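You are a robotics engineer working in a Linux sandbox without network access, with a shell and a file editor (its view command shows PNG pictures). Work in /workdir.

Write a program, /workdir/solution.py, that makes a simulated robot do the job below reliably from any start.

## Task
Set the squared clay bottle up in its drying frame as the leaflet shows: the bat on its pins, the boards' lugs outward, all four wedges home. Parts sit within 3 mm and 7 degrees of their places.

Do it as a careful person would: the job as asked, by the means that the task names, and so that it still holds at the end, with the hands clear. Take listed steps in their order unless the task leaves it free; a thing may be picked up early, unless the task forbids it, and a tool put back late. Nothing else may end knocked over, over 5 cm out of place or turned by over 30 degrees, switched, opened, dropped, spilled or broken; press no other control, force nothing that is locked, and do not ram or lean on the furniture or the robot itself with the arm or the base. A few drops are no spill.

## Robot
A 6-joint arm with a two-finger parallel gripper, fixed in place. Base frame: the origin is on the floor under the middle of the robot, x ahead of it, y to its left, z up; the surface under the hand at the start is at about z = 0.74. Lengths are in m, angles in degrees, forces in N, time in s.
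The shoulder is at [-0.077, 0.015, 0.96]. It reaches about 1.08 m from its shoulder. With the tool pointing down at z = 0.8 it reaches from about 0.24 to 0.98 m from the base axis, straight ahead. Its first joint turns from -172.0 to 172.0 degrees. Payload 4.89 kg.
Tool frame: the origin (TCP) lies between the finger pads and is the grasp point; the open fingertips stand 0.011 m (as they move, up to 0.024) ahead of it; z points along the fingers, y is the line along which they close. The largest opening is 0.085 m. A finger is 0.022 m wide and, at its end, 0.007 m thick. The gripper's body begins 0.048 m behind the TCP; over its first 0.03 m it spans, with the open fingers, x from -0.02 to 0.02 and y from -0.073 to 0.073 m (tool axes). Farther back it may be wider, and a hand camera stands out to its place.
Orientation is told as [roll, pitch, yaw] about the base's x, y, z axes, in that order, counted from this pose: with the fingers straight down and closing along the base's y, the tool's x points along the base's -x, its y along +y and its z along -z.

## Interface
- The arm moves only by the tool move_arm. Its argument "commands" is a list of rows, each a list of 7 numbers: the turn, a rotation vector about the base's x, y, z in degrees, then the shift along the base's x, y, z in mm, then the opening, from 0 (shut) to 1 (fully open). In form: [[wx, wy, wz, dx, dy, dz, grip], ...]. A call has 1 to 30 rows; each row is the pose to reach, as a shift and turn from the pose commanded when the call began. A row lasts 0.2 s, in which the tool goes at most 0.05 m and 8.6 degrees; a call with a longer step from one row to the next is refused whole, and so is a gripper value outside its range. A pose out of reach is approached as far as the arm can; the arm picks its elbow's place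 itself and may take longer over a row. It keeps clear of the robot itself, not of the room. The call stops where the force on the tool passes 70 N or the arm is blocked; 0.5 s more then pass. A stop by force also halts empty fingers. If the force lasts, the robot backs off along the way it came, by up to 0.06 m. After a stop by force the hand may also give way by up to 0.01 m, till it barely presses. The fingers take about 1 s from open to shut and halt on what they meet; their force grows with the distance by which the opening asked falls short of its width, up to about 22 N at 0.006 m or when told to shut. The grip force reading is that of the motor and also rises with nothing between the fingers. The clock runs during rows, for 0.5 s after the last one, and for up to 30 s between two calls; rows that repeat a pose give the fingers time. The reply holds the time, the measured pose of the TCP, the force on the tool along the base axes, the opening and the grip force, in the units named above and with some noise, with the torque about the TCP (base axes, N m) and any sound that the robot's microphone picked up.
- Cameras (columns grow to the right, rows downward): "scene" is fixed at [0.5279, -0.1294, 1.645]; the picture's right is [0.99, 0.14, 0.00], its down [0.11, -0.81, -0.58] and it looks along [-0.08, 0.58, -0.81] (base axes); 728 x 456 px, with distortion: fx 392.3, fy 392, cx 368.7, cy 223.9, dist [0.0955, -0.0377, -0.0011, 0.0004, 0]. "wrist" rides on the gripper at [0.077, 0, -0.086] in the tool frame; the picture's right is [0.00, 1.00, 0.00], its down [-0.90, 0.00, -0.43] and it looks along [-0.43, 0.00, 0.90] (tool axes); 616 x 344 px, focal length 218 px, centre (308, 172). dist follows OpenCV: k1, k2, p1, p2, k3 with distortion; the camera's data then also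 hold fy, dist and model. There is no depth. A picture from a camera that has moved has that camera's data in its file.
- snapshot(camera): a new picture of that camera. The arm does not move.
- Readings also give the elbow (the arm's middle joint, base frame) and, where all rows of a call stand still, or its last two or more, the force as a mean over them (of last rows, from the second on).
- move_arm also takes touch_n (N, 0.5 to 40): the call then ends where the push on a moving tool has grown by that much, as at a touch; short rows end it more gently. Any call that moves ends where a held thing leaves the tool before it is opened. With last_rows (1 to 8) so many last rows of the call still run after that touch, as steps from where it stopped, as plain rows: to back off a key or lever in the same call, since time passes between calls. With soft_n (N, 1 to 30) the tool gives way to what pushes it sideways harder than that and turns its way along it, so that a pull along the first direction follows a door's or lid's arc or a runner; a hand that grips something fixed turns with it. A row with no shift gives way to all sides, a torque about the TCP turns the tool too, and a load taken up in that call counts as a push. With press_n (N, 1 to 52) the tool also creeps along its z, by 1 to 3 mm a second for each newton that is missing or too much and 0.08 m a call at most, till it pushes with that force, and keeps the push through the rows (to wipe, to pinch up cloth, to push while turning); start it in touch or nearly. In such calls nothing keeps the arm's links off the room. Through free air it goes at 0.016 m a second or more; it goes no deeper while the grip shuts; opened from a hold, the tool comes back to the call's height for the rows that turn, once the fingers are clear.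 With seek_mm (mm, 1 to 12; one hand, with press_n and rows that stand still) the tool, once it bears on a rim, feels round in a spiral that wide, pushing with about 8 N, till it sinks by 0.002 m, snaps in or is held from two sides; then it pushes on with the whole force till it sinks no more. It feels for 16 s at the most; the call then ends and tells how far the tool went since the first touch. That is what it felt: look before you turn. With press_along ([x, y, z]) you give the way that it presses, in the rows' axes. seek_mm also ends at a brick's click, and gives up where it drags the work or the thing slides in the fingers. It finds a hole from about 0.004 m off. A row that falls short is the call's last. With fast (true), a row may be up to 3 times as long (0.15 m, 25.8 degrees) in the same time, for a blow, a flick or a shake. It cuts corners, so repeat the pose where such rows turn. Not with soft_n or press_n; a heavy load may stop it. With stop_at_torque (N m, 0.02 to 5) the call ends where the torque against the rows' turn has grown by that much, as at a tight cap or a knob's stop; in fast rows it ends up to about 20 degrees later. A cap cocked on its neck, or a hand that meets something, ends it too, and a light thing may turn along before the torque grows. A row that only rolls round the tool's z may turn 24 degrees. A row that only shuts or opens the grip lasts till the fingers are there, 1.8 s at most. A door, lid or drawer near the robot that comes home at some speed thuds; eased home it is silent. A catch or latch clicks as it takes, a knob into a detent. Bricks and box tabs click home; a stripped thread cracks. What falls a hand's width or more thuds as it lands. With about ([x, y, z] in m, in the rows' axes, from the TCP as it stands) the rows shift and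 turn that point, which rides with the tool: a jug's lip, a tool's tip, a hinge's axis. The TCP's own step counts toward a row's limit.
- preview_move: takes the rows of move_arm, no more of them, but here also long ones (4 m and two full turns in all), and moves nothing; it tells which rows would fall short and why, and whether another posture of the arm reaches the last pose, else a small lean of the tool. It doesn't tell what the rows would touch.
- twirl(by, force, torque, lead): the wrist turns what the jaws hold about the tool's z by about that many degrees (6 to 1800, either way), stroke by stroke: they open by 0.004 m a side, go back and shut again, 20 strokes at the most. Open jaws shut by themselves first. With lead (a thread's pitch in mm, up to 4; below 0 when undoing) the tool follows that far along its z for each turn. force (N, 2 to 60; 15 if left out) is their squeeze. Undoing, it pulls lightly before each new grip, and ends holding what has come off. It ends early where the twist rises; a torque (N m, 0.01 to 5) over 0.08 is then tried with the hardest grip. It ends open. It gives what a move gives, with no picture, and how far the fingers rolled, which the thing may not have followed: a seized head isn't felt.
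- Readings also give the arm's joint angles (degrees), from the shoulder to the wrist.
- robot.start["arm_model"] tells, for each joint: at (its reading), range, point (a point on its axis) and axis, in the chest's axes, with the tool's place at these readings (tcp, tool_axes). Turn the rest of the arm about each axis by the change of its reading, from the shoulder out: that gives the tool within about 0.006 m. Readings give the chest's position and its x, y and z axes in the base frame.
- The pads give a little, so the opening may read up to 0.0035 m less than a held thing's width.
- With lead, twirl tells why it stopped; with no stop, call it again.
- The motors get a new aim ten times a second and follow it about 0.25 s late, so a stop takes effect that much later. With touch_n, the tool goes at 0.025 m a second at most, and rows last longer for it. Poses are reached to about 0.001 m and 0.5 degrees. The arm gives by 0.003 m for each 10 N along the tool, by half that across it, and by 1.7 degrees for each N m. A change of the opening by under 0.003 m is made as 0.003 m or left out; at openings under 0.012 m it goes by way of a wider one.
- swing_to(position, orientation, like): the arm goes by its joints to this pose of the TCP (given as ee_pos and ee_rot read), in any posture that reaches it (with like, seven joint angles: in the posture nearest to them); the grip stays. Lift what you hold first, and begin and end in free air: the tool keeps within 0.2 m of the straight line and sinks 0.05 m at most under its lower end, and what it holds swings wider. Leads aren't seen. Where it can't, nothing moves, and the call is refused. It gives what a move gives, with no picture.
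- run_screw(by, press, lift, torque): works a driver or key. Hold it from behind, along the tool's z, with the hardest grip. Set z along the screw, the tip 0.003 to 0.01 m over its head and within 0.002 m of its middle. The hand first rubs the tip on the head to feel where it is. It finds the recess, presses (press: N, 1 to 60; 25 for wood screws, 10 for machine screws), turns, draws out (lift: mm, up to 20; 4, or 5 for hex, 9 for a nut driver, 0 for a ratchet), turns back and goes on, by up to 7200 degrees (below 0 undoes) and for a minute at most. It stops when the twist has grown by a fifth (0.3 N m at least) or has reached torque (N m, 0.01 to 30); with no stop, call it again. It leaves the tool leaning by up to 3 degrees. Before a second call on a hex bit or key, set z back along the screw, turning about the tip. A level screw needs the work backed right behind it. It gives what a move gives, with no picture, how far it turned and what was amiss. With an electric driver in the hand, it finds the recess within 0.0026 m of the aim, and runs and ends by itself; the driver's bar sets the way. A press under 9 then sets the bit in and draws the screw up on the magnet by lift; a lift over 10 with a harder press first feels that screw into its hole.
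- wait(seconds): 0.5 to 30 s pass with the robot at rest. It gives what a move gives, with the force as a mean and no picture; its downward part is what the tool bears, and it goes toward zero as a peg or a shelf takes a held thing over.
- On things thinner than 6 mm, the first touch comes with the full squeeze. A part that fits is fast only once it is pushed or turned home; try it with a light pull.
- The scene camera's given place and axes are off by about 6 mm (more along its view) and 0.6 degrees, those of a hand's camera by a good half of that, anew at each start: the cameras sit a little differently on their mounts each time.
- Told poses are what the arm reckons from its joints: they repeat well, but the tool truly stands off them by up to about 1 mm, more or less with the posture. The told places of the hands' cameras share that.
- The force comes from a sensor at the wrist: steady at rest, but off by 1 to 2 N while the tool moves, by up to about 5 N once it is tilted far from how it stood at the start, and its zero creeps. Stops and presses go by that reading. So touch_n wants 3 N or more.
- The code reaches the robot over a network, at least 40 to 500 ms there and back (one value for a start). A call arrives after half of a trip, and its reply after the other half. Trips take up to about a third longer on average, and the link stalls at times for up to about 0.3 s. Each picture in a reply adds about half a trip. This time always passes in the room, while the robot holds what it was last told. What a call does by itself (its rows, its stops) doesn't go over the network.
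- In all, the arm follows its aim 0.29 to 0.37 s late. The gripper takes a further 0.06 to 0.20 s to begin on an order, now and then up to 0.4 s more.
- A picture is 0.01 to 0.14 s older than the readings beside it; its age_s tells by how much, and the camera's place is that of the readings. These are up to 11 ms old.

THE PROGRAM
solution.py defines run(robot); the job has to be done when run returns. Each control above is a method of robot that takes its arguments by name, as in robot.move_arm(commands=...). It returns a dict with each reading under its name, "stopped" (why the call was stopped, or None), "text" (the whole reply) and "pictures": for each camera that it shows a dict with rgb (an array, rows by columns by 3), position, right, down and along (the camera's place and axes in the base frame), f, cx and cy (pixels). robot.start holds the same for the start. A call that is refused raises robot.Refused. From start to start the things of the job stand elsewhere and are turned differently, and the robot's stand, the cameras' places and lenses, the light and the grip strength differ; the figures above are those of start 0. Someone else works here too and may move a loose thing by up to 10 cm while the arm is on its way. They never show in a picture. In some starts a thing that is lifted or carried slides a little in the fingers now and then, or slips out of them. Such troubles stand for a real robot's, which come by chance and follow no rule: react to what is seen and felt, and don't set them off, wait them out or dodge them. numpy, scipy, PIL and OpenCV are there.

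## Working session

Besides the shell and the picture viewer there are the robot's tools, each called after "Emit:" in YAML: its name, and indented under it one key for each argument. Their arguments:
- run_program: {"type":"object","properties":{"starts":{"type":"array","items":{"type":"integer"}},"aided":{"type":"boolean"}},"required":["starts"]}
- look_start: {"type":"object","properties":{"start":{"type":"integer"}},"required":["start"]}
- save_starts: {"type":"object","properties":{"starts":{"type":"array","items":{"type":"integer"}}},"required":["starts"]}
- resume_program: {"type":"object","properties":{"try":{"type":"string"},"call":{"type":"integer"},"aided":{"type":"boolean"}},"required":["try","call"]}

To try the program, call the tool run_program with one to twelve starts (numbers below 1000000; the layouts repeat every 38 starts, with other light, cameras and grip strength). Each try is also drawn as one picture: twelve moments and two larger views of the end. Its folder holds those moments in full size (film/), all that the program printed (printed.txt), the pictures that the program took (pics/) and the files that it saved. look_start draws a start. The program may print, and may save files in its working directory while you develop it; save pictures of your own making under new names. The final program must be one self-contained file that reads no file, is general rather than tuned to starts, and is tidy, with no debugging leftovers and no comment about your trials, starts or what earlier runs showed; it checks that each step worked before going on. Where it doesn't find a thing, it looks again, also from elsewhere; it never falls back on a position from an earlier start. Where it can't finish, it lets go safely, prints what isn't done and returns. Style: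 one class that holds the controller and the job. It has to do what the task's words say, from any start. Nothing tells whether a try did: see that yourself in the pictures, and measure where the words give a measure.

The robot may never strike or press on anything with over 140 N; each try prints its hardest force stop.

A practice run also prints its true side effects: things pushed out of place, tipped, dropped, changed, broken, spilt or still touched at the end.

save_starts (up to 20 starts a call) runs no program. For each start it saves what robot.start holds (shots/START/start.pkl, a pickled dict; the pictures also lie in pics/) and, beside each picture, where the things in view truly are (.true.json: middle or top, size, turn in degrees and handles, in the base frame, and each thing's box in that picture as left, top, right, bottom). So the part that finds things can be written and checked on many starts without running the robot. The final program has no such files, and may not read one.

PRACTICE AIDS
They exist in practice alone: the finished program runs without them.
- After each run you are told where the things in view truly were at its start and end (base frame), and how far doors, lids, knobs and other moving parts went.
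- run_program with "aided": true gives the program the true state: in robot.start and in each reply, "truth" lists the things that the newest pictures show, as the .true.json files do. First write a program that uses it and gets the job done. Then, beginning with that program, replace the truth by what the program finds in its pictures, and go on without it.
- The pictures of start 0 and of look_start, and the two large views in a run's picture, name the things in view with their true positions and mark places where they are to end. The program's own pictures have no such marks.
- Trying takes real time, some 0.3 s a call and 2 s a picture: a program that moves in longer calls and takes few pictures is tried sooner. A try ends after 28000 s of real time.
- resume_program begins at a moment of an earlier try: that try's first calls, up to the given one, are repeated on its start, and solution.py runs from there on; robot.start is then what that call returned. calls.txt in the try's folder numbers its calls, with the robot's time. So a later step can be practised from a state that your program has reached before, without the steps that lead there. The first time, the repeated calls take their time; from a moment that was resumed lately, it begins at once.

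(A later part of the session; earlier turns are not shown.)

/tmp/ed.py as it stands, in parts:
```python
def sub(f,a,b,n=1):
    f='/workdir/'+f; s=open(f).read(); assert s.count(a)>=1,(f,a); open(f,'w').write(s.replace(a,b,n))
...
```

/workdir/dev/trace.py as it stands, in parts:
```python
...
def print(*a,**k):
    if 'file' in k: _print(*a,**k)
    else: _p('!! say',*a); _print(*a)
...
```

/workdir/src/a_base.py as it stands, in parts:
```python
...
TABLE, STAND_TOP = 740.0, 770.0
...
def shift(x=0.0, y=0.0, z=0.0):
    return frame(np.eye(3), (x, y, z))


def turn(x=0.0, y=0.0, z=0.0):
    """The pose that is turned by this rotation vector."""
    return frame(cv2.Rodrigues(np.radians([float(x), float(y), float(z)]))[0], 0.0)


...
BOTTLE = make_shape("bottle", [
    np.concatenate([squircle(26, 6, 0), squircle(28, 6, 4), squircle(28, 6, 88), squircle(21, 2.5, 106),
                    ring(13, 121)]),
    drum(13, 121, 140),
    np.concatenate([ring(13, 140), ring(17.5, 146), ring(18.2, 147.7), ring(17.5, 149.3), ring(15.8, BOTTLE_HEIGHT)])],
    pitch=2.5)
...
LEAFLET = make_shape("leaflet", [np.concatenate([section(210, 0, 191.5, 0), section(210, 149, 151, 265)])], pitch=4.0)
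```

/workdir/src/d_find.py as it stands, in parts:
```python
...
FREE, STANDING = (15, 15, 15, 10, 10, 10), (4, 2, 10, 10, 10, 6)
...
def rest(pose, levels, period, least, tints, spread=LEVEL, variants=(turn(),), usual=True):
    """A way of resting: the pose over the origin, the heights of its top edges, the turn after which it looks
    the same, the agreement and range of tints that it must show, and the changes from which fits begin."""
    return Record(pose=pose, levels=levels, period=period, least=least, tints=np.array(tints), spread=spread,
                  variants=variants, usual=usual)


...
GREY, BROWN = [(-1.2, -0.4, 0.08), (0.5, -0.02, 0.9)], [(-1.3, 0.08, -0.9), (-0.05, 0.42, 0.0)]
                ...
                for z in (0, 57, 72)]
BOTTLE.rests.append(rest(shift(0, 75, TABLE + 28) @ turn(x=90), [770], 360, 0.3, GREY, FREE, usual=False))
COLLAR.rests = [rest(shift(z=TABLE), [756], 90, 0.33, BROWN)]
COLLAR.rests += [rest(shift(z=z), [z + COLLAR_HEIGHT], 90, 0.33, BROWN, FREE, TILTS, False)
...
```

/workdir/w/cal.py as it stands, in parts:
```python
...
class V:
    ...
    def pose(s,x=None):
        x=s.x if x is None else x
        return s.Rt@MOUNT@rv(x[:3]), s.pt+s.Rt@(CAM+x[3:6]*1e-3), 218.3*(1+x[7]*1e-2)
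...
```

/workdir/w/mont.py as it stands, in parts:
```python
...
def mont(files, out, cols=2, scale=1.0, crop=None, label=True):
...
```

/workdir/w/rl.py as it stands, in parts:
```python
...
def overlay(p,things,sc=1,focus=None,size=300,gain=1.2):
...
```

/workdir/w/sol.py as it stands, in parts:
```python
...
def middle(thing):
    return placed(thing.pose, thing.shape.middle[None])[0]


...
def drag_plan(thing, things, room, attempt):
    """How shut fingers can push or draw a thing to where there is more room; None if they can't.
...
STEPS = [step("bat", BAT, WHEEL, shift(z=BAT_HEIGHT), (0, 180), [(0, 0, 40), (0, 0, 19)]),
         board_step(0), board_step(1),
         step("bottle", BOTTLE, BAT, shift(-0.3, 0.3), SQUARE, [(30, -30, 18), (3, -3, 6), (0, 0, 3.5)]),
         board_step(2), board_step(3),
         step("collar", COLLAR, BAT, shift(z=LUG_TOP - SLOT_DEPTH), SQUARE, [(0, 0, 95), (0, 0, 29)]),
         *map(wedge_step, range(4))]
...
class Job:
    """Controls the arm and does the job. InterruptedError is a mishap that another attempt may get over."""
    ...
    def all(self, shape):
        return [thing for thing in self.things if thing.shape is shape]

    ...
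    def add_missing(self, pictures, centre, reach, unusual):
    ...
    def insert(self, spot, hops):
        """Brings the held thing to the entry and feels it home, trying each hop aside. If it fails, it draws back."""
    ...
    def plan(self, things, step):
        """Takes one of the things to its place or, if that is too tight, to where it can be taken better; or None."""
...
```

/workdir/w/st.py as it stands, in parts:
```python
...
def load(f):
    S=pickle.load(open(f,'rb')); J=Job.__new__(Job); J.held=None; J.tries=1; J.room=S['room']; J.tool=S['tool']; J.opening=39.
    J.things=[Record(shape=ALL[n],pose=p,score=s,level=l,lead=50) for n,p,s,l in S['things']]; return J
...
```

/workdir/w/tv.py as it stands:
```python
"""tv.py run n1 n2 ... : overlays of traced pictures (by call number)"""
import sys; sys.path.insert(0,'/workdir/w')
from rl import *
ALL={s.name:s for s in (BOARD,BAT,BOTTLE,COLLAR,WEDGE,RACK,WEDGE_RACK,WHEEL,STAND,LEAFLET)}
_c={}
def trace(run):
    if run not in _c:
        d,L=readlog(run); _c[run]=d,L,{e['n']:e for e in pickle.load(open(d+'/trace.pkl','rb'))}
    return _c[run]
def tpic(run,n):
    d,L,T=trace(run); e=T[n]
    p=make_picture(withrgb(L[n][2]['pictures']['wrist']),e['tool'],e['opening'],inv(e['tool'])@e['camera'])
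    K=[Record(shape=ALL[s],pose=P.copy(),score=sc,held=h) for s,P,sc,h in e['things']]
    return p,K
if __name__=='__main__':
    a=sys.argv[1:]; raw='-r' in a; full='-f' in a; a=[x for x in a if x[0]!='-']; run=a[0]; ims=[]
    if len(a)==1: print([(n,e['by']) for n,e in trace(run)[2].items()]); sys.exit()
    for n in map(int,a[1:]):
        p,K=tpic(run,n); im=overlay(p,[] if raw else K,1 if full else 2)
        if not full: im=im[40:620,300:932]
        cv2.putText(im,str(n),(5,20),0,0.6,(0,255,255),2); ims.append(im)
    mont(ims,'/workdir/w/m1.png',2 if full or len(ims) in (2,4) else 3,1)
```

View /workdir/w/m1.png

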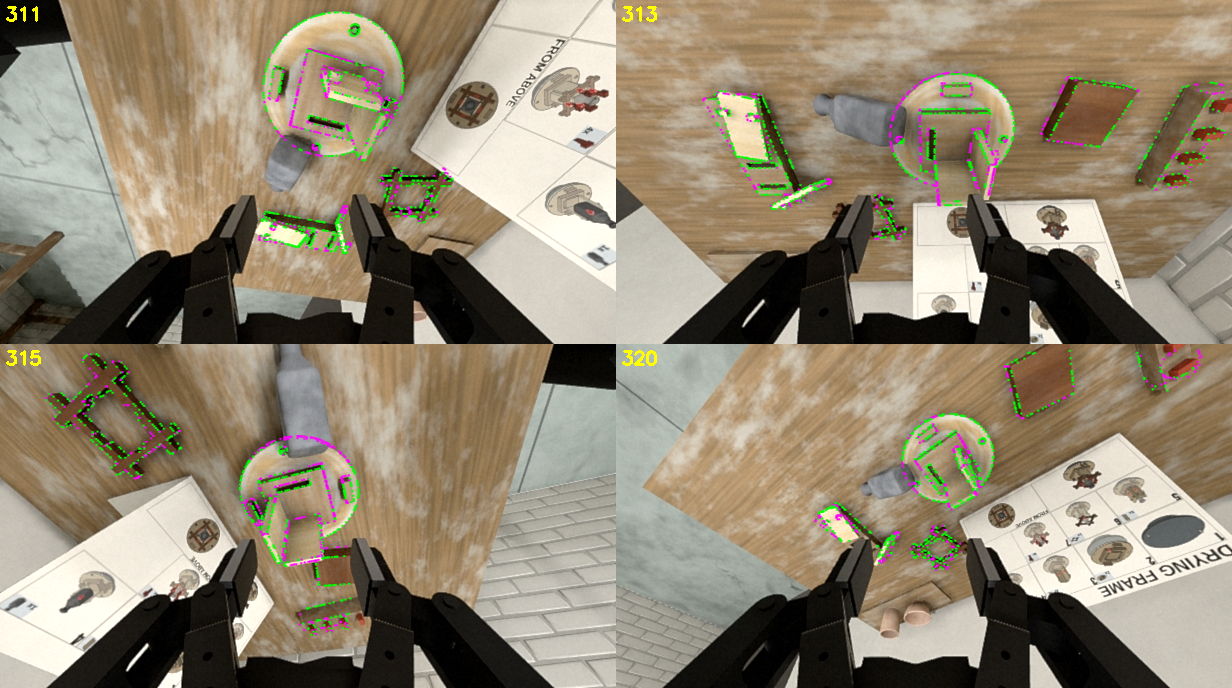

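```bash
cd /workdir; grep -h "slipped out" runs/0*/trace.txt | sed 's/.*: the //' | sort | uniq -c; python - <<'E'
import sys; sys.path.insert(0,'w')
from ed import *
sub('src/d_find.py','''BOTTLE.rests.append(rest(shift(0, 75, TABLE + 28) @ turn(x=90), [770], 360, 0.3, GREY, FREE, usual=False))
''','''BOTTLE.rests += [rest(shift(z=z) @ turn(x=tilt) @ shift(z=-75), z + np.array(levels), 360, 0.3, GREY, FREE, usual=False)
                 for z, tilt, levels in ((768, 90, [0]), (830, 90, [0]), (788, 116, [-14, 0, 14, 28]),
                                         (792, 62, [-28, -14, 0, 14]))]
''')
E
python build.py log trace; cat > w/t_bot.py <<'E'
import sys; sys.path.insert(0,'/workdir/w')
from tv import *
run='031_start2007'; d,L,T=trace(run); P=[tpic(run,n)[0] for n in (311,313,315)]; K=tpic(run,315)[1]
J=Job.__new__(Job); J.things=K; J.held=None; J.tries=1
for k in K: k.level=True; k.lead=50
t0=time.time(); J.add_missing(P,np.array([461,462,770.]),190,True); print(time.time()-t0)
for b in J.all(BOTTLE):
    print(middle(b),b.score,b.level,np.degrees(np.arccos(b.pose[2,2])),b.pose)
    mont([overlay(p,J.things,focus=b,size=450) for p in P],'/workdir/w/m1.png',3,1)
    import st; J.room=pickle.load(open('/workdir/w/lay_31.pkl','rb'))['room']; J.things+=[t for t in st.load('/workdir/w/lay_31.pkl').things if t.shape is LEAFLET]
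    t0=time.time(); p=J.plan([b],STEPS[3]); print('plan',p and (p.cost,p.grasp.tool,p.places[0].anchor.shape and p.places[0].anchor.shape.name,len(p.out)),time.time()-t0)
    print('drag',drag_plan(b,J.things,J.room,1))
E
python w/t_bot.py | cut -c1-300
```

```text
      6 bat slipped out of the fingers.
     31 board slipped out of the fingers.
      5 bottle slipped out of the fingers.
      2 collar slipped out of the fingers.
     15 wedge slipped out of the fingers.
2094 lines
3.885160446166992
[521.22 380.17 792.28] 0.45415389872167866 False 121.02581777851435 [[  0.8    0.17   0.57 478.1 ]
 [  0.57  -0.53  -0.64 427.83]
 [  0.2    0.83  -0.52 830.93]
 [  0.     0.     0.     1.  ]]
plan (np.float64(8.878346476640179), array([[ 0.  ,  1.  ,  0.  ,  0.  ],
       [ 0.42,  0.  , -0.91,  8.38],
       [-0.91,  0.  , -0.42, 68.27],
       [ 0.  ,  0.  ,  0.  ,  1.  ]]), None, 1) 0.2138066291809082
drag namespace(thing=namespace(shape=namespace(name='bottle', solids=[array([[ 26.  ,   2.56,   0.  ],
       [ 26.  ,   7.89,   0.  ],
       [ 25.9 ,  13.84,   0.  ],
       [ 24.87,  20.41,   0.  ],
       [ 20.41,  24.87,   0.  ],
       [ 13.84,  25.9 ,   0.  ],
       [  7.89,  26.  ,   0.  ],
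       [  2.56,  26.  ,   0.  ],
       [ -2.56,  26.  ,   0.  ],
       [ -7.89,  26.  ,   0.  ],
       [-13.84,  25.9 ,   0.  ],
       [-20.41,  24.87,   0.  ],
       [-24.87,  20.41,   0.  ],
       [-25.9 ,  13.84,   0.  ],
       [-26.  ,   7.89,   0.  ],
       [-26.  ,   2.56,   0.  ],
       [-26.  ,  -2.56,   0.  ],
       [-26.  ,  -7.89,   0.  ],
       [-25.9 , -13.84,   0.  ],
       [-24.87, -20.41,   0.  ],
       [-20.41, -24.87,   0.  ],
       [-13.84, -25.9 ,   0.  ],
       [ -7.89, -26.  ,   0.  ],
       [ -2.56, -26.  ,   0.  ],
       [  2.56, -26.  ,   0.  ],
       [  7.89, -26.  ,   0.  ],
       [ 13.84, -25.9 ,   0.  ],
       [ 20.41, -24.87,   0.  ],
       [ 24.87, -20.41,   0.  ],
       [ 25.9 , -13.84,   0.  ],
       [ 26.  ,  -7.89,   0.  ],
       [ 26.  ,  -2.56,   0.  ],
       [ 28.  ,   2.76,   4.  ],
       [ 28.  ,   8.49,   4.  ],
       [ 27.89,  14.91,   4.  ],
       [ 26.78,  21.98,   4.  ],
       [ 21.98,  26.78,   4.  ],
       [ 14.91,  27.89,   4.  ],
       [  8.49,  28.  ,   4.  ],
       [  2.76,  28.  ,   4.  ],
       [ -2.76,  28.  ,   4.  ],
       [ -8.49,  28.  ,   4.  ],
       [-14.91,  27.89,   4.  ],
       [-21.98,  26.78,   4.  ],
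       [-26.78,  21.98,   4.  ],
       [-27.89,  14.91,   4.  ],
       [-28.  ,   8.49,   4.  ],
       [-28.  ,   2.76,   4.  ],
       [-28.  ,  -2.76,   4.  ],
       [-28.  ,  -8.49,   4.  ],
       [-27.89, -14.91,   4.  ],
       [-26.78, -21.98,   4.  ],
       [-21.98, -26.78,   4.  ],
       [-14.91, -27.89,   4.  ],
       [ -8.49, -28.  ,   4.  ],
       [ -2.76, -28.  ,   4.  ],
       [  2.76, -28.  ,   4.  ],
       [  8.49, -28.  ,   4.  ],
       [ 14.91, -27.89,   4.  ],
       [ 21.98, -26.78,   4.  ],
       [ 26.78, -21.98,   4.  ],
       [ 27.89, -14.91,   4.  ],
       [ 28.  ,  -8.49,   4.  ],
       [ 28.  ,  -2.76,   4.  ],
       [ 28.  ,   2.76,  88.  ],
       [ 28.  ,   8.49,  88.  ],
       [ 27.89,  14.91,  88.  ],
       [ 26.78,  21.98,  88.  ],
       [ 21.98,  26.78,  88.  ],
       [ 14.91,  27.89,  88.  ],
       [  8.49,  28.  ,  88.  ],
       [  2.76,  28.  ,  88.  ],
       [ -2.76,  28.  ,  88.  ],
       [ -8.49,  28.  ,  88.  ],
       [-14.91,  27.89,  88.  ],
       [-21.98,  26.78,  88.  ],
       [-26.78,  21.98,  88.  ],
       [-27.89,  14.91,  88.  ],
       [-28.  ,   8.49,  88.  ],
       [-28.  ,   2.76,  88.  ],
       [-28.  ,  -2.76,  88.  ],
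       [-28.  ,  -8.49,  88.  ],
       [-27.89, -14.91,  88.  ],
       [-26.78, -21.98,  88.  ],
       [-21.98, -26.78,  88.  ],
       [-14.91, -27.89,  88.  ],
       [ -8.49, -28.  ,  88.  ],
       [ -2.76, -28.  ,  88.  ],
       [  2.76, -28.  ,  88.  ],
       [  8.49, -28.  ,  88.  ],
       [ 14.91, -27.89,  88.  ],
       [ 21.98, -26.78,  88.  ],
       [ 26.78, -21.98,  88.  ],
       [ 27.89, -14.91,  88.  ],
       [ 28.  ,  -8.49,  88.  ],
       [ 28.  ,  -2.76,  88.  ],
       [ 20.97,   2.07, 106.  ],
       [ 20.59,   6.25, 106.  ],
       [ 19.47,  10.4 , 106.  ],
       [ 17.36,  14.24, 106.  ],
       [ 14.24,  17.36, 106.  ],
       [ 10.4 ,  19.47, 106.  ],
       [  6.25,  20.59, 106.  ],
       [  2.07,  20.97, 106.  ],
       [ -2.07,  20.97, 106.  ],
       [ -6.25,  20.59, 106.  ],
       [-10.4 ,  19.47, 106.  ],
       [-14.24,  17.36, 106.  ],
       [-17.36,  14.24, 106.  ],
       [-19.47,  10.4 , 106.  ],
       [-20.59,   6.25, 106.  ],
       [-20.97,   2.07, 106.  ],
       [-20.97,  -2.07, 106.  ],
       [-20.59,  -6.25, 106.  ],
       [-19.47, -10.4 , 106.  ],
       [-17.36, -14.24, 106.  ],
       [-14.24, -17.36, 106.  ],
       [-10.4 , -19.47, 106.  ],
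       [ -6.25, -20.59, 106.  ],
       [ -2.07, -20.97, 106.  ],
       [  2.07, -20.97, 106.  ],
       [  6.25, -20.59, 106.  ],
       [ 10.4 , -19.47, 106.  ],
       [ 14.24, -17.36, 106.  ],
       [ 17.36, -14.24, 106.  ],
       [ 19.47, -10.4 , 106.  ],
       [ 20.59,  -6.25, 106.  ],
       [ 20.97,  -2.07, 106.  ],
       [ 13.  ,   1.71, 121.  ],
       [ 12.11,   5.02, 121.  ],
       [ 10.4 ,   7.98, 121.  ],
       [  7.98,  10.4 , 121.  ],
       [  5.02,  12.11, 121.  ],
       [  1.71,  13.  , 121.  ],
       [ -1.71,  13.  , 121.  ],
       [ -5.02,  12.11, 121.  ],
       [ -7.98,  10.4 , 121.  ],
       [-10.4 ,   7.98, 121.  ],
       [-12.11,   5.02, 121.  ],
       [-13.  ,   1.71, 121.  ],
       [-13.  ,  -1.71, 121.  ],
       [-12.11,  -5.02, 121.  ],
       [-10.4 ,  -7.98, 121.  ],
       [ -7.98, -10.4 , 121.  ],
       [ -5.02, -12.11, 121.  ],
       [ -1.71, -13.  , 121.  ],
       [  1.71, -13.  , 121.  ],
       [  5.02, -12.11, 121.  ],
       [  7.98, -10.4 , 121.  ],
       [ 10.4 ,  -7.98, 121.  ],
       [ 12.11,  -5.02, 121.  ],
       [ 13.  ,  -1.71, 121.  ]]), array([[ 13.  ,   1.71, 121.  ],
       [ 12.11,   5.02, 121.  ],
       [ 10.4 ,   7.98, 121.  ],
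       [  7.98,  10.4 , 121.  ],
       [  5.02,  12.11, 121.  ],
       [  1.71,  13.  , 121.  ],
       [ -1.71,  13.  , 121.  ],
       [ -5.02,  12.11, 121.  ],
       [ -7.98,  10.4 , 121.  ],
       [-10.4 ,   7.98, 121.  ],
       [-12.11,   5.02, 121.  ],
       [-13.  ,   1.71, 121.  ],
       [-13.  ,  -1.71, 121.  ],
       [-12.11,  -5.02, 121.  ],
       [-10.4 ,  -7.98, 121.  ],
       [ -7.98, -10.4 , 121.  ],
       [ -5.02, -12.11, 121.  ],
       [ -1.71, -13.  , 121.  ],
       [  1.71, -13.  , 121.  ],
       [  5.02, -12.11, 121.  ],
       [  7.98, -10.4 , 121.  ],
       [ 10.4 ,  -7.98, 121.  ],
       [ 12.11,  -5.02, 121.  ],
       [ 13.  ,  -1.71, 121.  ],
       [ 13.  ,   1.71, 140.  ],
       [ 12.11,   5.02, 140.  ],
       [ 10.4 ,   7.98, 140.  ],
       [  7.98,  10.4 , 140.  ],
       [  5.02,  12.11, 140.  ],
       [  1.71,  13.  , 140.  ],
       [ -1.71,  13.  , 140.  ],
       [ -5.02,  12.11, 140.  ],
       [ -7.98,  10.4 , 140.  ],
       [-10.4 ,   7.98, 140.  ],
       [-12.11,   5.02, 140.  ],
       [-13.  ,   1.71, 140.  ],
       [-13.  ,  -1.71, 140.  ],
       [-12.11,  -5.02, 140.  ],
       [-10.4 ,  -7.98, 140.  ],
       [ -7.98, -10.4 , 140.  ],
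       [ -5.02, -12.11, 140.  ],
       [ -1.71, -13.  , 140.  ],
       [  1.71, -13.  , 140.  ],
       [  5.02, -12.11, 140.  ],
       [  7.98, -10.4 , 140.  ],
       [ 10.4 ,  -7.98, 140.  ],
       [ 12.11,  -5.02, 140.  ],
       [ 13.  ,  -1.71, 140.  ]]), array([[ 13.  ,   1.71, 140.  ],
       [ 12.11,   5.02, 140.  ],
       [ 10.4 ,   7.98, 140.  ],
       [  7.98,  10.4 , 140.  ],
       [  5.02,  12.11, 140.  ],
       [  1.71,  13.  , 140.  ],
       [ -1.71,  13.  , 140.  ],
       [ -5.02,  12.11, 140.  ],
       [ -7.98,  10.4 , 140.  ],
       [-10.4 ,   7.98, 140.  ],
       [-12.11,   5.02, 140.  ],
       [-13.  ,   1.71, 140.  ],
       [-13.  ,  -1.71, 140.  ],
       [-12.11,  -5.02, 140.  ],
       [-10.4 ,  -7.98, 140.  ],
       [ -7.98, -10.4 , 140.  ],
       [ -5.02, -12.11, 140.  ],
       [ -1.71, -13.  , 140.  ],
       [  1.71, -13.  , 140.  ],
       [  5.02, -12.11, 140.  ],
       [  7.98, -10.4 , 140.  ],
       [ 10.4 ,  -7.98, 140.  ],
       [ 12.11,  -5.02, 140.  ],
       [ 13.  ,  -1.71, 140.  ],
       [ 17.5 ,   2.3 , 146.  ],
       [ 16.31,   6.75, 146.  ],
       [ 14.  ,  10.75, 146.  ],
       [ 10.75,  14.  , 146.  ],
       [  6.75,  16.31, 146.  ],
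       [  2.3 ,  17.5 , 146.  ],
       [ -2.3 ,  17.5 , 146.  ],
       [ -6.75,  16.31, 146.  ],
       [-10.75,  14.  , 146.  ],
       [-14.  ,  10.75, 146.  ],
       [-16.31,   6.75, 146.  ],
       [-17.5 ,   2.3 , 146.  ],
       [-17.5 ,  -2.3 , 146.  ],
       [-16.31,  -6.75, 146.  ],
       [-14.  , -10.75, 146.  ],
       [-10.75, -14.  , 146.  ],
       [ -6.75, -16.31, 146.  ],
       [ -2.3 , -17.5 , 146.  ],
       [  2.3 , -17.5 , 146.  ],
       [  6.75, -16.31, 146.  ],
       [ 10.75, -14.  , 146.  ],
       [ 14.  , -10.75, 146.  ],
       [ 16.31,  -6.75, 146.  ],
       [ 17.5 ,  -2.3 , 146.  ],
       [ 18.2 ,   2.4 , 147.7 ],
       [ 16.96,   7.02, 147.7 ],
       [ 14.56,  11.18, 147.7 ],
       [ 11.18,  14.56, 147.7 ],
       [  7.02,  16.96, 147.7 ],
       [  2.4 ,  18.2 , 147.7 ],
       [ -2.4 ,  18.2 , 147.7 ],
       [ -7.02,  16.96, 147.7 ],
       [-11.18,  14.56, 147.7 ],
       [-14.56,  11.18, 147.7 ],
       [-16.96,   7.02, 147.7 ],
       [-18.2 ,   2.4 , 147.7 ],
       [-18.2 ,  -2.4 , 147.7 ],
       [-16.96,  -7.02, 147.7 ],
       [-14.56, -11.18, 147.7 ],
       [-11.18, -14.56, 147.7 ],
       [ -7.02, -16.96, 147.7 ],
       [ -2.4 , -18.2 , 147.7 ],
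       [  2.4 , -18.2 , 147.7 ],
       [  7.02, -16.96, 147.7 ],
       [ 11.18, -14.56, 147.7 ],
       [ 14.56, -11.18, 147.7 ],
       [ 16.96,  -7.02, 147.7 ],
       [ 18.2 ,  -2.4 , 147.7 ],
       [ 17.5 ,   2.3 , 149.3 ],
       [ 16.31,   6.75, 149.3 ],
       [ 14.  ,  10.75, 149.3 ],
       [ 10.75,  14.  , 149.3 ],
       [  6.75,  16.31, 149.3 ],
       [  2.3 ,  17.5 , 149.3 ],
       [ -2.3 ,  17.5 , 149.3 ],
       [ -6.75,  16.31, 149.3 ],
       [-10.75,  14.  , 149.3 ],
       [-14.  ,  10.75, 149.3 ],
       [-16.31,   6.75, 149.3 ],
       [-17.5 ,   2.3 , 149.3 ],
       [-17.5 ,  -2.3 , 149.3 ],
       [-16.31,  -6.75, 149.3 ],
       [-14.  , -10.75, 149.3 ],
       [-10.75, -14.  , 149.3 ],
       [ -6.75, -16.31, 149.3 ],
       [ -2.3 , -17.5 , 149.3 ],
       [  2.3 , -17.5 , 149.3 ],
       [  6.75, -16.31, 149.3 ],
       [ 10.75, -14.  , 149.3 ],
       [ 14.  , -10.75, 149.3 ],
       [ 16.31,  -6.75, 149.3 ],
       [ 17.5 ,  -2.3 , 149.3 ],
       [ 15.8 ,   2.08, 150.  ],
       [ 14.72,   6.1 , 150.  ],
       [ 12.64,   9.7 , 150.  ],
       [  9.7 ,  12.64, 150.  ],
       [  6.1 ,  14.72, 150.  ],
       [  2.08,  15.8 , 150.  ],
       [ -2.08,  15.8 , 150.  ],
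       [ -6.1 ,  14.72, 150.  ],
       [ -9.7 ,  12.64, 150.  ],
       [-12.64,   9.7 , 150.  ],
       [-14.72,   6.1 , 150.  ],
       [-15.8 ,   2.08, 150.  ],
       [-15.8 ,  -2.08, 150.  ],
       [-14.72,  -6.1 , 150.  ],
       [-12.64,  -9.7 , 150.  ],
       [ -9.7 , -12.64, 150.  ],
       [ -6.1 , -14.72, 150.  ],
       [ -2.08, -15.8 , 150.  ],
       [  2.08, -15.8 , 150.  ],
       [  6.1 , -14.72, 150.  ],
       [  9.7 , -12.64, 150.  ],
       [ 12.64,  -9.7 , 150.  ],
       [ 14.72,  -6.1 , 150.  ],
       [ 15.8 ,  -2.08, 150.  ]])], pitch=2.5, planes=array([[ -1.  ,  -0.  ,  -0.  , -28.  ],
       [ -1.  ,   0.  ,  -0.  , -28.  ],
       [ -1.  ,   0.  ,   0.  , -28.  ],
       ...,
       [  0.89,   0.24,  -0.38,  39.41],
       [  0.92,   0.  ,   0.4 , -75.88],
       [  0.92,   0.  ,  -0.38,  39.41]], shape=(282, 4)), first=array([  0, 158, 184]), points=array([[ -3.98,  16.79, 113.5 ],
       [ -7.06, -28.  ,   4.  ],
       [ 27.89,  14.91,  49.71],
       ...,
       [ 24.22,  19.79,  93.16],
       [-12.02, -13.72, 147.7 ],
       [ -7.06, -28.  ,  88.  ]], shape=(1964, 3)), along=array([[-0.26,  0.44, -0.86],
       [ 1.  , -0.  ,  0.  ],
       [ 0.  ,  0.  , -1.  ],
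       ...,
       [ 0.42,  0.36, -0.84],
       [-0.71,  0.71,  0.  ],
       [-1.  ,  0.  ,  0.  ]], shape=(1964, 3)), one=array([[-0.08,  0.88,  0.47],
       [-0.  , -1.  , -0.  ],
       [ 0.99,  0.16, -0.  ],
       ...,
       [ 0.73,  0.42,  0.54],
       [-0.65, -0.65, -0.38],
       [-0.  , -0.93,  0.36]], shape=(1964, 3)), other=array([[-0.23,  0.84,  0.49],
       [-0.  , -0.89, -0.45],
       [ 1.  ,  0.02,  0.  ],
       ...,
       [ 0.59,  0.59,  0.55],
       [-0.65, -0.65,  0.4 ],
       [-0.  , -1.  , -0.  ]], shape=(1964, 3)), lifted=array([[ -4.04,  17.14, 113.69],
       [ -7.06, -28.39,   3.91],
       [ 28.29,  14.94,  49.71],
       ...,
       [ 24.49,  20.  ,  93.37],
       [-12.31, -14.  , 147.7 ],
       [ -7.06, -28.39,  88.07]], shape=(1964, 3)), sharp=array([False, False, False, ..., False,  True, False], shape=(1964,)), low=array([-28., -28.,   0.]), high=array([ 28.,  28., 150.]), middle=array([ 0.,  0., 75.]), radius=np.float64(81.6094236655432), inner=array([[-0.  ,  0.  , 64.53],
       [ 0.  ,  0.  , 42.29],
       [-0.  ,  0.  , 57.12],
       [ 0.  ,  0.  , 39.82],
       [-0.  ,  0.  , 68.24],
       [ 0.  ,  0.  , 63.29],
       [-0.  , -0.  , 44.76],
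       [-0.59,  0.09, 37.97],
       [ 0.66,  0.77, 71.64],
       [-1.4 ,  1.03, 44.  ],
       [ 0.03,  1.6 , 78.74],
       [-0.56,  1.85, 50.5 ],
       [-0.03, -1.9 , 45.5 ],
       [ 2.17,  0.47, 44.5 ],
       [-0.79,  2.26, 79.98],
       [ 2.34,  2.22, 46.05],
       [ 2.4 , -2.4 , 50.94],
       [ 2.4 ,  2.4 , 71.94],
       [ 2.4 ,  2.4 , 65.76],
       [-2.4 , -2.4 , 48.47],
       [-2.4 , -2.4 , 39.82],
       [-2.4 ,  2.4 , 41.06],
       [ 2.62, -2.15, 55.78],
       [ 1.08, -2.75, 70.77],
       [ 2.76, -2.76, 46.52],
       [ 2.83, -0.99, 44.  ],
       [ 2.52, -2.92, 80.7 ],
       [ 1.18, -0.18, 88.  ],
       [ 3.06,  1.63, 61.75],
       [-0.71,  3.14, 61.89],
       [ 1.68, -1.42, 87.18],
       [-2.67, -0.04, 84.91],
       [-0.5 ,  3.44, 52.7 ],
       [ 3.52,  0.64, 54.61],
       [-0.09,  3.53, 65.67],
       [ 3.54, -0.55, 41.06],
       [ 3.54,  0.55, 46.  ],
       [-0.55, -3.54, 46.  ],
       [-0.55, -3.54, 26.24],
       [-3.54, -1.39, 66.73]]), rests=[namespace(pose=array([[  1.,   0.,   0.,   0.],
       [  0.,   1.,   0.,   0.],
       [  0.,   0.,   1., 740.],
       [  0.,   0.,   0.,   1.]]), levels=[888], period=1, least=0.3, tints=array([[-1.2 , -0.4 ,  0.08],
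       [ 0.5 , -0.02,  0.9 ]]), spread=(0.2, 0.2, 10, 10, 10, 3), variants=[array([[1., 0., 0., 0.],
       [0., 1., 0., 0.],
       [0., 0., 1., 0.],
       [0., 0., 0., 1.]]), array([[ 0.87, -0.5 ,  0.  ,  0.  ],
       [ 0.5 ,  0.87,  0.  ,  0.  ],
       [ 0.  ,  0.  ,  1.  ,  0.  ],
       [ 0.  ,  0.  ,  0.  ,  1.  ]]), array([[ 0.5 , -0.87,  0.  ,  0.  ],
       [ 0.87,  0.5 ,  0.  ,  0.  ],
       [ 0.  ,  0.  ,  1.  ,  0.  ],
       [ 0.  ,  0.  ,  0.  ,  1.  ]])], usual=True), namespace(pose=array([[  1.,   0.,   0.,   0.],
       [  0.,   1.,   0.,   0.],
       [  0.,   0.,   1., 797.],
       [  0.,   0.,   0.,   1.]]), levels=[945], period=1, least=0.3, tints=array([[-1.2 , -0.4 ,  0.08],
< truncated lines 425-532 >
...   0.  ,   0.  ,   1.  ]]), width=56, opening=66, cost=0.876), namespace(tool=array([[  0.  ,  -1.  ,   0.  ,   0.  ],
       [ -0.82,  -0.  ,   0.57, -14.23],
       [ -0.57,  -0.  ,  -0.82,  76.03],
       [  0.  ,   0.  ,   0.  ,   1.  ]]), width=56, opening=66, cost=0.876), namespace(tool=array([[ 0.  ,  1.  ,  0.  ,  0.  ],
       [ 0.71,  0.  ,  0.71, -7.61],
       [ 0.71,  0.  , -0.71, 73.84],
       [ 0.  ,  0.  ,  0.  ,  1.  ]]), width=56, opening=66, cost=0.036000000000000004), namespace(tool=array([[ 0.  , -1.  ,  0.  ,  0.  ],
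       [-0.71, -0.  ,  0.71, -7.61],
       [-0.71, -0.  , -0.71, 73.84],
       [ 0.  ,  0.  ,  0.  ,  1.  ]]), width=56, opening=66, cost=0.036000000000000004), namespace(tool=array([[  0.  ,   1.  ,   0.  ,   0.  ],
       [  0.71,   0.  ,   0.71, -15.61],
       [  0.71,   0.  ,  -0.71,  73.84],
       [  0.  ,   0.  ,   0.  ,   1.  ]]), width=56, opening=66, cost=0.756), namespace(tool=array([[  0.  ,  -1.  ,   0.  ,   0.  ],
       [ -0.71,  -0.  ,   0.71, -15.61],
       [ -0.71,  -0.  ,  -0.71,  73.84],
       [  0.  ,   0.  ,   0.  ,   1.  ]]), width=56, opening=66, cost=0.756), namespace(tool=array([[  0.  ,   1.  ,   0.  ,   0.  ],
       [  0.57,   0.  ,   0.82, -16.34],
       [  0.82,   0.  ,  -0.57,  71.22],
       [  0.  ,   0.  ,   0.  ,   1.  ]]), width=56, opening=66, cost=0.8039999999999999), namespace(tool=array([[  0.  ,  -1.  ,   0.  ,   0.  ],
       [ -0.57,  -0.  ,   0.82, -16.34],
       [ -0.82,  -0.  ,  -0.57,  71.22],
       [  0.  ,   0.  ,   0.  ,   1.  ]]), width=56, opening=66, cost=0.8039999999999999), namespace(tool=array([[ 0.  ,  1.  ,  0.  ,  0.  ],
       [ 0.42,  0.  ,  0.91, -8.38],
       [ 0.91,  0.  , -0.42, 68.27],
       [ 0.  ,  0.  ,  0.  ,  1.  ]]), width=56, opening=66, cost=0.20400000000000001), namespace(tool=array([[ 0.  , -1.  ,  0.  ,  0.  ],
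       [-0.42, -0.  ,  0.91, -8.38],
       [-0.91, -0.  , -0.42, 68.27],
       [ 0.  ,  0.  ,  0.  ,  1.  ]]), width=56, opening=66, cost=0.20400000000000001), namespace(tool=array([[  0.  ,   1.  ,   0.  ,   0.  ],
       [  0.42,   0.  ,   0.91, -16.38],
       [  0.91,   0.  ,  -0.42,  68.27],
       [  0.  ,   0.  ,   0.  ,   1.  ]]), width=56, opening=66, cost=0.9239999999999999), namespace(tool=array([[  0.  ,  -1.  ,   0.  ,   0.  ],
       [ -0.42,  -0.  ,   0.91, -16.38],
       [ -0.91,  -0.  ,  -0.42,  68.27],
       [  0.  ,   0.  ,   0.  ,   1.  ]]), width=56, opening=66, cost=0.9239999999999999), namespace(tool=array([[  0.  ,   1.  ,   0.  ,   0.  ],
       [  0.42,   0.  ,   0.91, -16.38],
       [  0.91,   0.  ,  -0.42,  53.27],
       [  0.  ,   0.  ,   0.  ,   1.  ]]), width=56, opening=66, cost=1.104), namespace(tool=array([[  0.  ,  -1.  ,   0.  ,   0.  ],
       [ -0.42,  -0.  ,   0.91, -16.38],
       [ -0.91,  -0.  ,  -0.42,  53.27],
       [  0.  ,   0.  ,   0.  ,   1.  ]]), width=56, opening=66, cost=1.104), namespace(tool=array([[ 0.  ,  1.  ,  0.  ,  0.  ],
       [ 0.21,  0.  ,  0.98, -7.43],
       [ 0.98,  0.  , -0.21, 64.07],
       [ 0.  ,  0.  ,  0.  ,  1.  ]]), width=56, opening=66, cost=0.36), namespace(tool=array([[ 0.  , -1.  ,  0.  ,  0.  ],
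       [-0.21, -0.  ,  0.98, -7.43],
       [-0.98, -0.  , -0.21, 64.07],
       [ 0.  ,  0.  ,  0.  ,  1.  ]]), width=56, opening=66, cost=0.36), namespace(tool=array([[  0.  ,   1.  ,   0.  ,   0.  ],
       [  0.21,   0.  ,   0.98, -15.43],
       [  0.98,   0.  ,  -0.21,  64.07],
       [  0.  ,   0.  ,   0.  ,   1.  ]]), width=56, opening=66, cost=1.08), namespace(tool=array([[  0.  ,  -1.  ,   0.  ,   0.  ],
       [ -0.21,  -0.  ,   0.98, -15.43],
       [ -0.98,  -0.  ,  -0.21,  64.07],
       [  0.  ,   0.  ,   0.  ,   1.  ]]), width=56, opening=66, cost=1.08), namespace(tool=array([[ 0.  ,  1.  ,  0.  ,  0.  ],
       [ 0.21,  0.  ,  0.98, -7.43],
       [ 0.98,  0.  , -0.21, 49.07],
       [ 0.  ,  0.  ,  0.  ,  1.  ]]), width=56, opening=66, cost=0.54), namespace(tool=array([[ 0.  , -1.  ,  0.  ,  0.  ],
       [-0.21, -0.  ,  0.98, -7.43],
       [-0.98, -0.  , -0.21, 49.07],
       [ 0.  ,  0.  ,  0.  ,  1.  ]]), width=56, opening=66, cost=0.54), namespace(tool=array([[  0.  ,   1.  ,   0.  ,   0.  ],
       [  0.21,   0.  ,   0.98, -15.43],
       [  0.98,   0.  ,  -0.21,  49.07],
       [  0.  ,   0.  ,   0.  ,   1.  ]]), width=56, opening=66, cost=1.26), namespace(tool=array([[  0.  ,  -1.  ,   0.  ,   0.  ],
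       [ -0.21,  -0.  ,   0.98, -15.43],
       [ -0.98,  -0.  ,  -0.21,  49.07],
       [  0.  ,   0.  ,   0.  ,   1.  ]]), width=56, opening=66, cost=1.26), namespace(tool=array([[ 0.  ,  1.  ,  0.  ,  0.  ],
       [ 0.  ,  0.  ,  1.  , -5.57],
       [ 1.  ,  0.  ,  0.  , 60.  ],
       [ 0.  ,  0.  ,  0.  ,  1.  ]]), width=56, opening=66, cost=0.504), namespace(tool=array([[ 0.  , -1.  ,  0.  ,  0.  ],
       [ 0.  ,  0.  ,  1.  , -5.57],
       [-1.  , -0.  ,  0.  , 60.  ],
       [ 0.  ,  0.  ,  0.  ,  1.  ]]), width=56, opening=66, cost=0.504), namespace(tool=array([[  0.  ,   1.  ,   0.  ,   0.  ],
       [  0.  ,   0.  ,   1.  , -13.57],
       [  1.  ,   0.  ,   0.  ,  60.  ],
       [  0.  ,   0.  ,   0.  ,   1.  ]]), width=56, opening=66, cost=1.224), namespace(tool=array([[  0.  ,  -1.  ,   0.  ,   0.  ],
       [  0.  ,   0.  ,   1.  , -13.57],
       [ -1.  ,  -0.  ,   0.  ,  60.  ],
       [  0.  ,   0.  ,   0.  ,   1.  ]]), width=56, opening=66, cost=1.224), namespace(tool=array([[ 0.  ,  1.  ,  0.  ,  0.  ],
       [ 0.  ,  0.  ,  1.  , -5.57],
       [ 1.  ,  0.  ,  0.  , 45.  ],
       [ 0.  ,  0.  ,  0.  ,  1.  ]]), width=56, opening=66, cost=0.6839999999999999), namespace(tool=array([[ 0.  , -1.  ,  0.  ,  0.  ],
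       [ 0.  ,  0.  ,  1.  , -5.57],
       [-1.  , -0.  ,  0.  , 45.  ],
       [ 0.  ,  0.  ,  0.  ,  1.  ]]), width=56, opening=66, cost=0.6839999999999999), namespace(tool=array([[  0.  ,   1.  ,   0.  ,   0.  ],
       [  0.  ,   0.  ,   1.  , -13.57],
       [  1.  ,   0.  ,   0.  ,  45.  ],
       [  0.  ,   0.  ,   0.  ,   1.  ]]), width=56, opening=66, cost=1.404), namespace(tool=array([[  0.  ,  -1.  ,   0.  ,   0.  ],
       [  0.  ,   0.  ,   1.  , -13.57],
       [ -1.  ,  -0.  ,   0.  ,  45.  ],
       [  0.  ,   0.  ,   0.  ,   1.  ]]), width=56, opening=66, cost=1.404), namespace(tool=array([[  0.  ,   1.  ,   0.  ,   0.  ],
       [ -0.34,   0.  ,   0.94, -16.15],
       [  0.94,   0.  ,   0.34,  53.31],
       [  0.  ,   0.  ,   0.  ,   1.  ]]), width=56, opening=66, cost=1.464), namespace(tool=array([[  0.  ,  -1.  ,   0.  ,   0.  ],
       [  0.34,   0.  ,   0.94, -16.15],
       [ -0.94,  -0.  ,   0.34,  53.31],
       [  0.  ,   0.  ,   0.  ,   1.  ]]), width=56, opening=66, cost=1.464), namespace(tool=array([[  0.  ,   1.  ,   0.  ,   0.  ],
       [ -0.34,   0.  ,   0.94, -16.15],
       [  0.94,   0.  ,   0.34,  38.31],
       [  0.  ,   0.  ,   0.  ,   1.  ]]), width=56, opening=66, cost=1.644), namespace(tool=array([[  0.  ,  -1.  ,   0.  ,   0.  ],
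       [  0.34,   0.  ,   0.94, -16.15],
       [ -0.94,  -0.  ,   0.34,  38.31],
       [  0.  ,   0.  ,   0.  ,   1.  ]]), width=56, opening=66, cost=1.644), namespace(tool=array([[ 0.  ,  1.  ,  0.  ,  0.  ],
       [ 0.82,  0.  , -0.57,  6.23],
       [-0.57,  0.  , -0.82, 76.03],
       [ 0.  ,  0.  ,  0.  ,  1.  ]]), width=56, opening=66, cost=0.156), namespace(tool=array([[ 0.  , -1.  ,  0.  ,  0.  ],
       [-0.82, -0.  , -0.57,  6.23],
       [ 0.57,  0.  , -0.82, 76.03],
       [ 0.  ,  0.  ,  0.  ,  1.  ]]), width=56, opening=66, cost=0.156), namespace(tool=array([[ 0.  ,  1.  ,  0.  ,  0.  ],
       [ 0.82,  0.  , -0.57, 14.23],
       [-0.57,  0.  , -0.82, 76.03],
       [ 0.  ,  0.  ,  0.  ,  1.  ]]), width=56, opening=66, cost=0.876), namespace(tool=array([[ 0.  , -1.  ,  0.  ,  0.  ],
       [-0.82, -0.  , -0.57, 14.23],
       [ 0.57,  0.  , -0.82, 76.03],
       [ 0.  ,  0.  ,  0.  ,  1.  ]]), width=56, opening=66, cost=0.876), namespace(tool=array([[ 0.  ,  1.  ,  0.  ,  0.  ],
       [ 0.71,  0.  , -0.71,  7.61],
       [-0.71,  0.  , -0.71, 73.84],
       [ 0.  ,  0.  ,  0.  ,  1.  ]]), width=56, opening=66, cost=0.036000000000000004), namespace(tool=array([[ 0.  , -1.  ,  0.  ,  0.  ],
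       [-0.71, -0.  , -0.71,  7.61],
       [ 0.71,  0.  , -0.71, 73.84],
       [ 0.  ,  0.  ,  0.  ,  1.  ]]), width=56, opening=66, cost=0.036000000000000004), namespace(tool=array([[ 0.  ,  1.  ,  0.  ,  0.  ],
       [ 0.71,  0.  , -0.71, 15.61],
       [-0.71,  0.  , -0.71, 73.84],
       [ 0.  ,  0.  ,  0.  ,  1.  ]]), width=56, opening=66, cost=0.756), namespace(tool=array([[ 0.  , -1.  ,  0.  ,  0.  ],
       [-0.71, -0.  , -0.71, 15.61],
       [ 0.71,  0.  , -0.71, 73.84],
       [ 0.  ,  0.  ,  0.  ,  1.  ]]), width=56, opening=66, cost=0.756), namespace(tool=array([[ 0.  ,  1.  ,  0.  ,  0.  ],
       [ 0.57,  0.  , -0.82, 16.34],
       [-0.82,  0.  , -0.57, 71.22],
       [ 0.  ,  0.  ,  0.  ,  1.  ]]), width=56, opening=66, cost=0.8039999999999999), namespace(tool=array([[ 0.  , -1.  ,  0.  ,  0.  ],
       [-0.57, -0.  , -0.82, 16.34],
       [ 0.82,  0.  , -0.57, 71.22],
       [ 0.  ,  0.  ,  0.  ,  1.  ]]), width=56, opening=66, cost=0.8039999999999999), namespace(tool=array([[ 0.  ,  1.  ,  0.  ,  0.  ],
       [ 0.42,  0.  , -0.91,  8.38],
       [-0.91,  0.  , -0.42, 68.27],
       [ 0.  ,  0.  ,  0.  ,  1.  ]]), width=56, opening=66, cost=0.20400000000000001), namespace(tool=array([[ 0.  , -1.  ,  0.  ,  0.  ],
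       [-0.42, -0.  , -0.91,  8.38],
       [ 0.91,  0.  , -0.42, 68.27],
       [ 0.  ,  0.  ,  0.  ,  1.  ]]), width=56, opening=66, cost=0.20400000000000001), namespace(tool=array([[ 0.  ,  1.  ,  0.  ,  0.  ],
       [ 0.42,  0.  , -0.91, 16.38],
       [-0.91,  0.  , -0.42, 68.27],
       [ 0.  ,  0.  ,  0.  ,  1.  ]]), width=56, opening=66, cost=0.9239999999999999), namespace(tool=array([[ 0.  , -1.  ,  0.  ,  0.  ],
       [-0.42, -0.  , -0.91, 16.38],
       [ 0.91,  0.  , -0.42, 68.27],
       [ 0.  ,  0.  ,  0.  ,  1.  ]]), width=56, opening=66, cost=0.9239999999999999), namespace(tool=array([[ 0.  ,  1.  ,  0.  ,  0.  ],
       [ 0.42,  0.  , -0.91, 16.38],
       [-0.91,  0.  , -0.42, 53.27],
       [ 0.  ,  0.  ,  0.  ,  1.  ]]), width=56, opening=66, cost=1.104), namespace(tool=array([[ 0.  , -1.  ,  0.  ,  0.  ],
       [-0.42, -0.  , -0.91, 16.38],
       [ 0.91,  0.  , -0.42, 53.27],
       [ 0.  ,  0.  ,  0.  ,  1.  ]]), width=56, opening=66, cost=1.104), namespace(tool=array([[ 0.  ,  1.  ,  0.  ,  0.  ],
       [ 0.21,  0.  , -0.98,  7.43],
       [-0.98,  0.  , -0.21, 64.07],
       [ 0.  ,  0.  ,  0.  ,  1.  ]]), width=56, opening=66, cost=0.36), namespace(tool=array([[ 0.  , -1.  ,  0.  ,  0.  ],
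       [-0.21, -0.  , -0.98,  7.43],
       [ 0.98,  0.  , -0.21, 64.07],
       [ 0.  ,  0.  ,  0.  ,  1.  ]]), width=56, opening=66, cost=0.36), namespace(tool=array([[ 0.  ,  1.  ,  0.  ,  0.  ],
       [ 0.21,  0.  , -0.98, 15.43],
       [-0.98,  0.  , -0.21, 64.07],
       [ 0.  ,  0.  ,  0.  ,  1.  ]]), width=56, opening=66, cost=1.08), namespace(tool=array([[ 0.  , -1.  ,  0.  ,  0.  ],
       [-0.21, -0.  , -0.98, 15.43],
       [ 0.98,  0.  , -0.21, 64.07],
       [ 0.  ,  0.  ,  0.  ,  1.  ]]), width=56, opening=66, cost=1.08), namespace(tool=array([[ 0.  ,  1.  ,  0.  ,  0.  ],
       [ 0.21,  0.  , -0.98,  7.43],
       [-0.98,  0.  , -0.21, 49.07],
       [ 0.  ,  0.  ,  0.  ,  1.  ]]), width=56, opening=66, cost=0.54), namespace(tool=array([[ 0.  , -1.  ,  0.  ,  0.  ],
       [-0.21, -0.  , -0.98,  7.43],
       [ 0.98,  0.  , -0.21, 49.07],
       [ 0.  ,  0.  ,  0.  ,  1.  ]]), width=56, opening=66, cost=0.54), namespace(tool=array([[ 0.  ,  1.  ,  0.  ,  0.  ],
       [ 0.21,  0.  , -0.98, 15.43],
       [-0.98,  0.  , -0.21, 49.07],
       [ 0.  ,  0.  ,  0.  ,  1.  ]]), width=56, opening=66, cost=1.26), namespace(tool=array([[ 0.  , -1.  ,  0.  ,  0.  ],
       [-0.21, -0.  , -0.98, 15.43],
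       [ 0.98,  0.  , -0.21, 49.07],
       [ 0.  ,  0.  ,  0.  ,  1.  ]]), width=56, opening=66, cost=1.26), namespace(tool=array([[ 0.  ,  1.  ,  0.  ,  0.  ],
       [ 0.  ,  0.  , -1.  ,  5.57],
       [-1.  ,  0.  ,  0.  , 60.  ],
       [ 0.  ,  0.  ,  0.  ,  1.  ]]), width=56, opening=66, cost=0.504), namespace(tool=array([[ 0.  , -1.  ,  0.  ,  0.  ],
       [ 0.  ,  0.  , -1.  ,  5.57],
       [ 1.  ,  0.  ,  0.  , 60.  ],
       [ 0.  ,  0.  ,  0.  ,  1.  ]]), width=56, opening=66, cost=0.504), namespace(tool=array([[ 0.  ,  1.  ,  0.  ,  0.  ],
       [ 0.  ,  0.  , -1.  , 13.57],
       [-1.  ,  0.  ,  0.  , 60.  ],
       [ 0.  ,  0.  ,  0.  ,  1.  ]]), width=56, opening=66, cost=1.224), namespace(tool=array([[ 0.  , -1.  ,  0.  ,  0.  ],
       [ 0.  ,  0.  , -1.  , 13.57],
       [ 1.  ,  0.  ,  0.  , 60.  ],
       [ 0.  ,  0.  ,  0.  ,  1.  ]]), width=56, opening=66, cost=1.224), namespace(tool=array([[ 0.  ,  1.  ,  0.  ,  0.  ],
       [ 0.  ,  0.  , -1.  ,  5.57],
       [-1.  ,  0.  ,  0.  , 45.  ],
       [ 0.  ,  0.  ,  0.  ,  1.  ]]), width=56, opening=66, cost=0.6839999999999999), namespace(tool=array([[ 0.  , -1.  ,  0.  ,  0.  ],
       [ 0.  ,  0.  , -1.  ,  5.57],
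       [ 1.  ,  0.  ,  0.  , 45.  ],
       [ 0.  ,  0.  ,  0.  ,  1.  ]]), width=56, opening=66, cost=0.6839999999999999), namespace(tool=array([[ 0.  ,  1.  ,  0.  ,  0.  ],
       [ 0.  ,  0.  , -1.  , 13.57],
       [-1.  ,  0.  ,  0.  , 45.  ],
       [ 0.  ,  0.  ,  0.  ,  1.  ]]), width=56, opening=66, cost=1.404), namespace(tool=array([[ 0.  , -1.  ,  0.  ,  0.  ],
       [ 0.  ,  0.  , -1.  , 13.57],
       [ 1.  ,  0.  ,  0.  , 45.  ],
       [ 0.  ,  0.  ,  0.  ,  1.  ]]), width=56, opening=66, cost=1.404), namespace(tool=array([[ 0.  ,  1.  ,  0.  ,  0.  ],
       [-0.34,  0.  , -0.94, 16.15],
       [-0.94,  0.  ,  0.34, 53.31],
       [ 0.  ,  0.  ,  0.  ,  1.  ]]), width=56, opening=66, cost=1.464), namespace(tool=array([[ 0.  , -1.  ,  0.  ,  0.  ],
       [ 0.34,  0.  , -0.94, 16.15],
       [ 0.94,  0.  ,  0.34, 53.31],
       [ 0.  ,  0.  ,  0.  ,  1.  ]]), width=56, opening=66, cost=1.464), namespace(tool=array([[ 0.  ,  1.  ,  0.  ,  0.  ],
       [-0.34,  0.  , -0.94, 16.15],
       [-0.94,  0.  ,  0.34, 38.31],
       [ 0.  ,  0.  ,  0.  ,  1.  ]]), width=56, opening=66, cost=1.644), namespace(tool=array([[ 0.  , -1.  ,  0.  ,  0.  ],
       [ 0.34,  0.  , -0.94, 16.15],
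       [ 0.94,  0.  ,  0.34, 38.31],
       [ 0.  ,  0.  ,  0.  ,  1.  ]]), width=56, opening=66, cost=1.644)]]), pose=array([[  0.8 ,   0.17,   0.57, 478.1 ],
       [  0.57,  -0.53,  -0.64, 427.83],
       [  0.2 ,   0.83,  -0.52, 830.93],
       [  0.  ,   0.  ,   0.  ,   1.  ]]), score=np.float64(0.45415389872167866), level=False, lead=inf), tool=array([[ -0.7 ,  -0.34,  -0.63, 556.66],
       [ -0.25,   0.94,  -0.23, 420.25],
       [  0.67,   0.  ,  -0.74, 767.08],
       [  0.  ,   0.  ,   0.  ,   1.  ]]), way=array([ -39.94, -226.51,    0.  ]), press=False)
```

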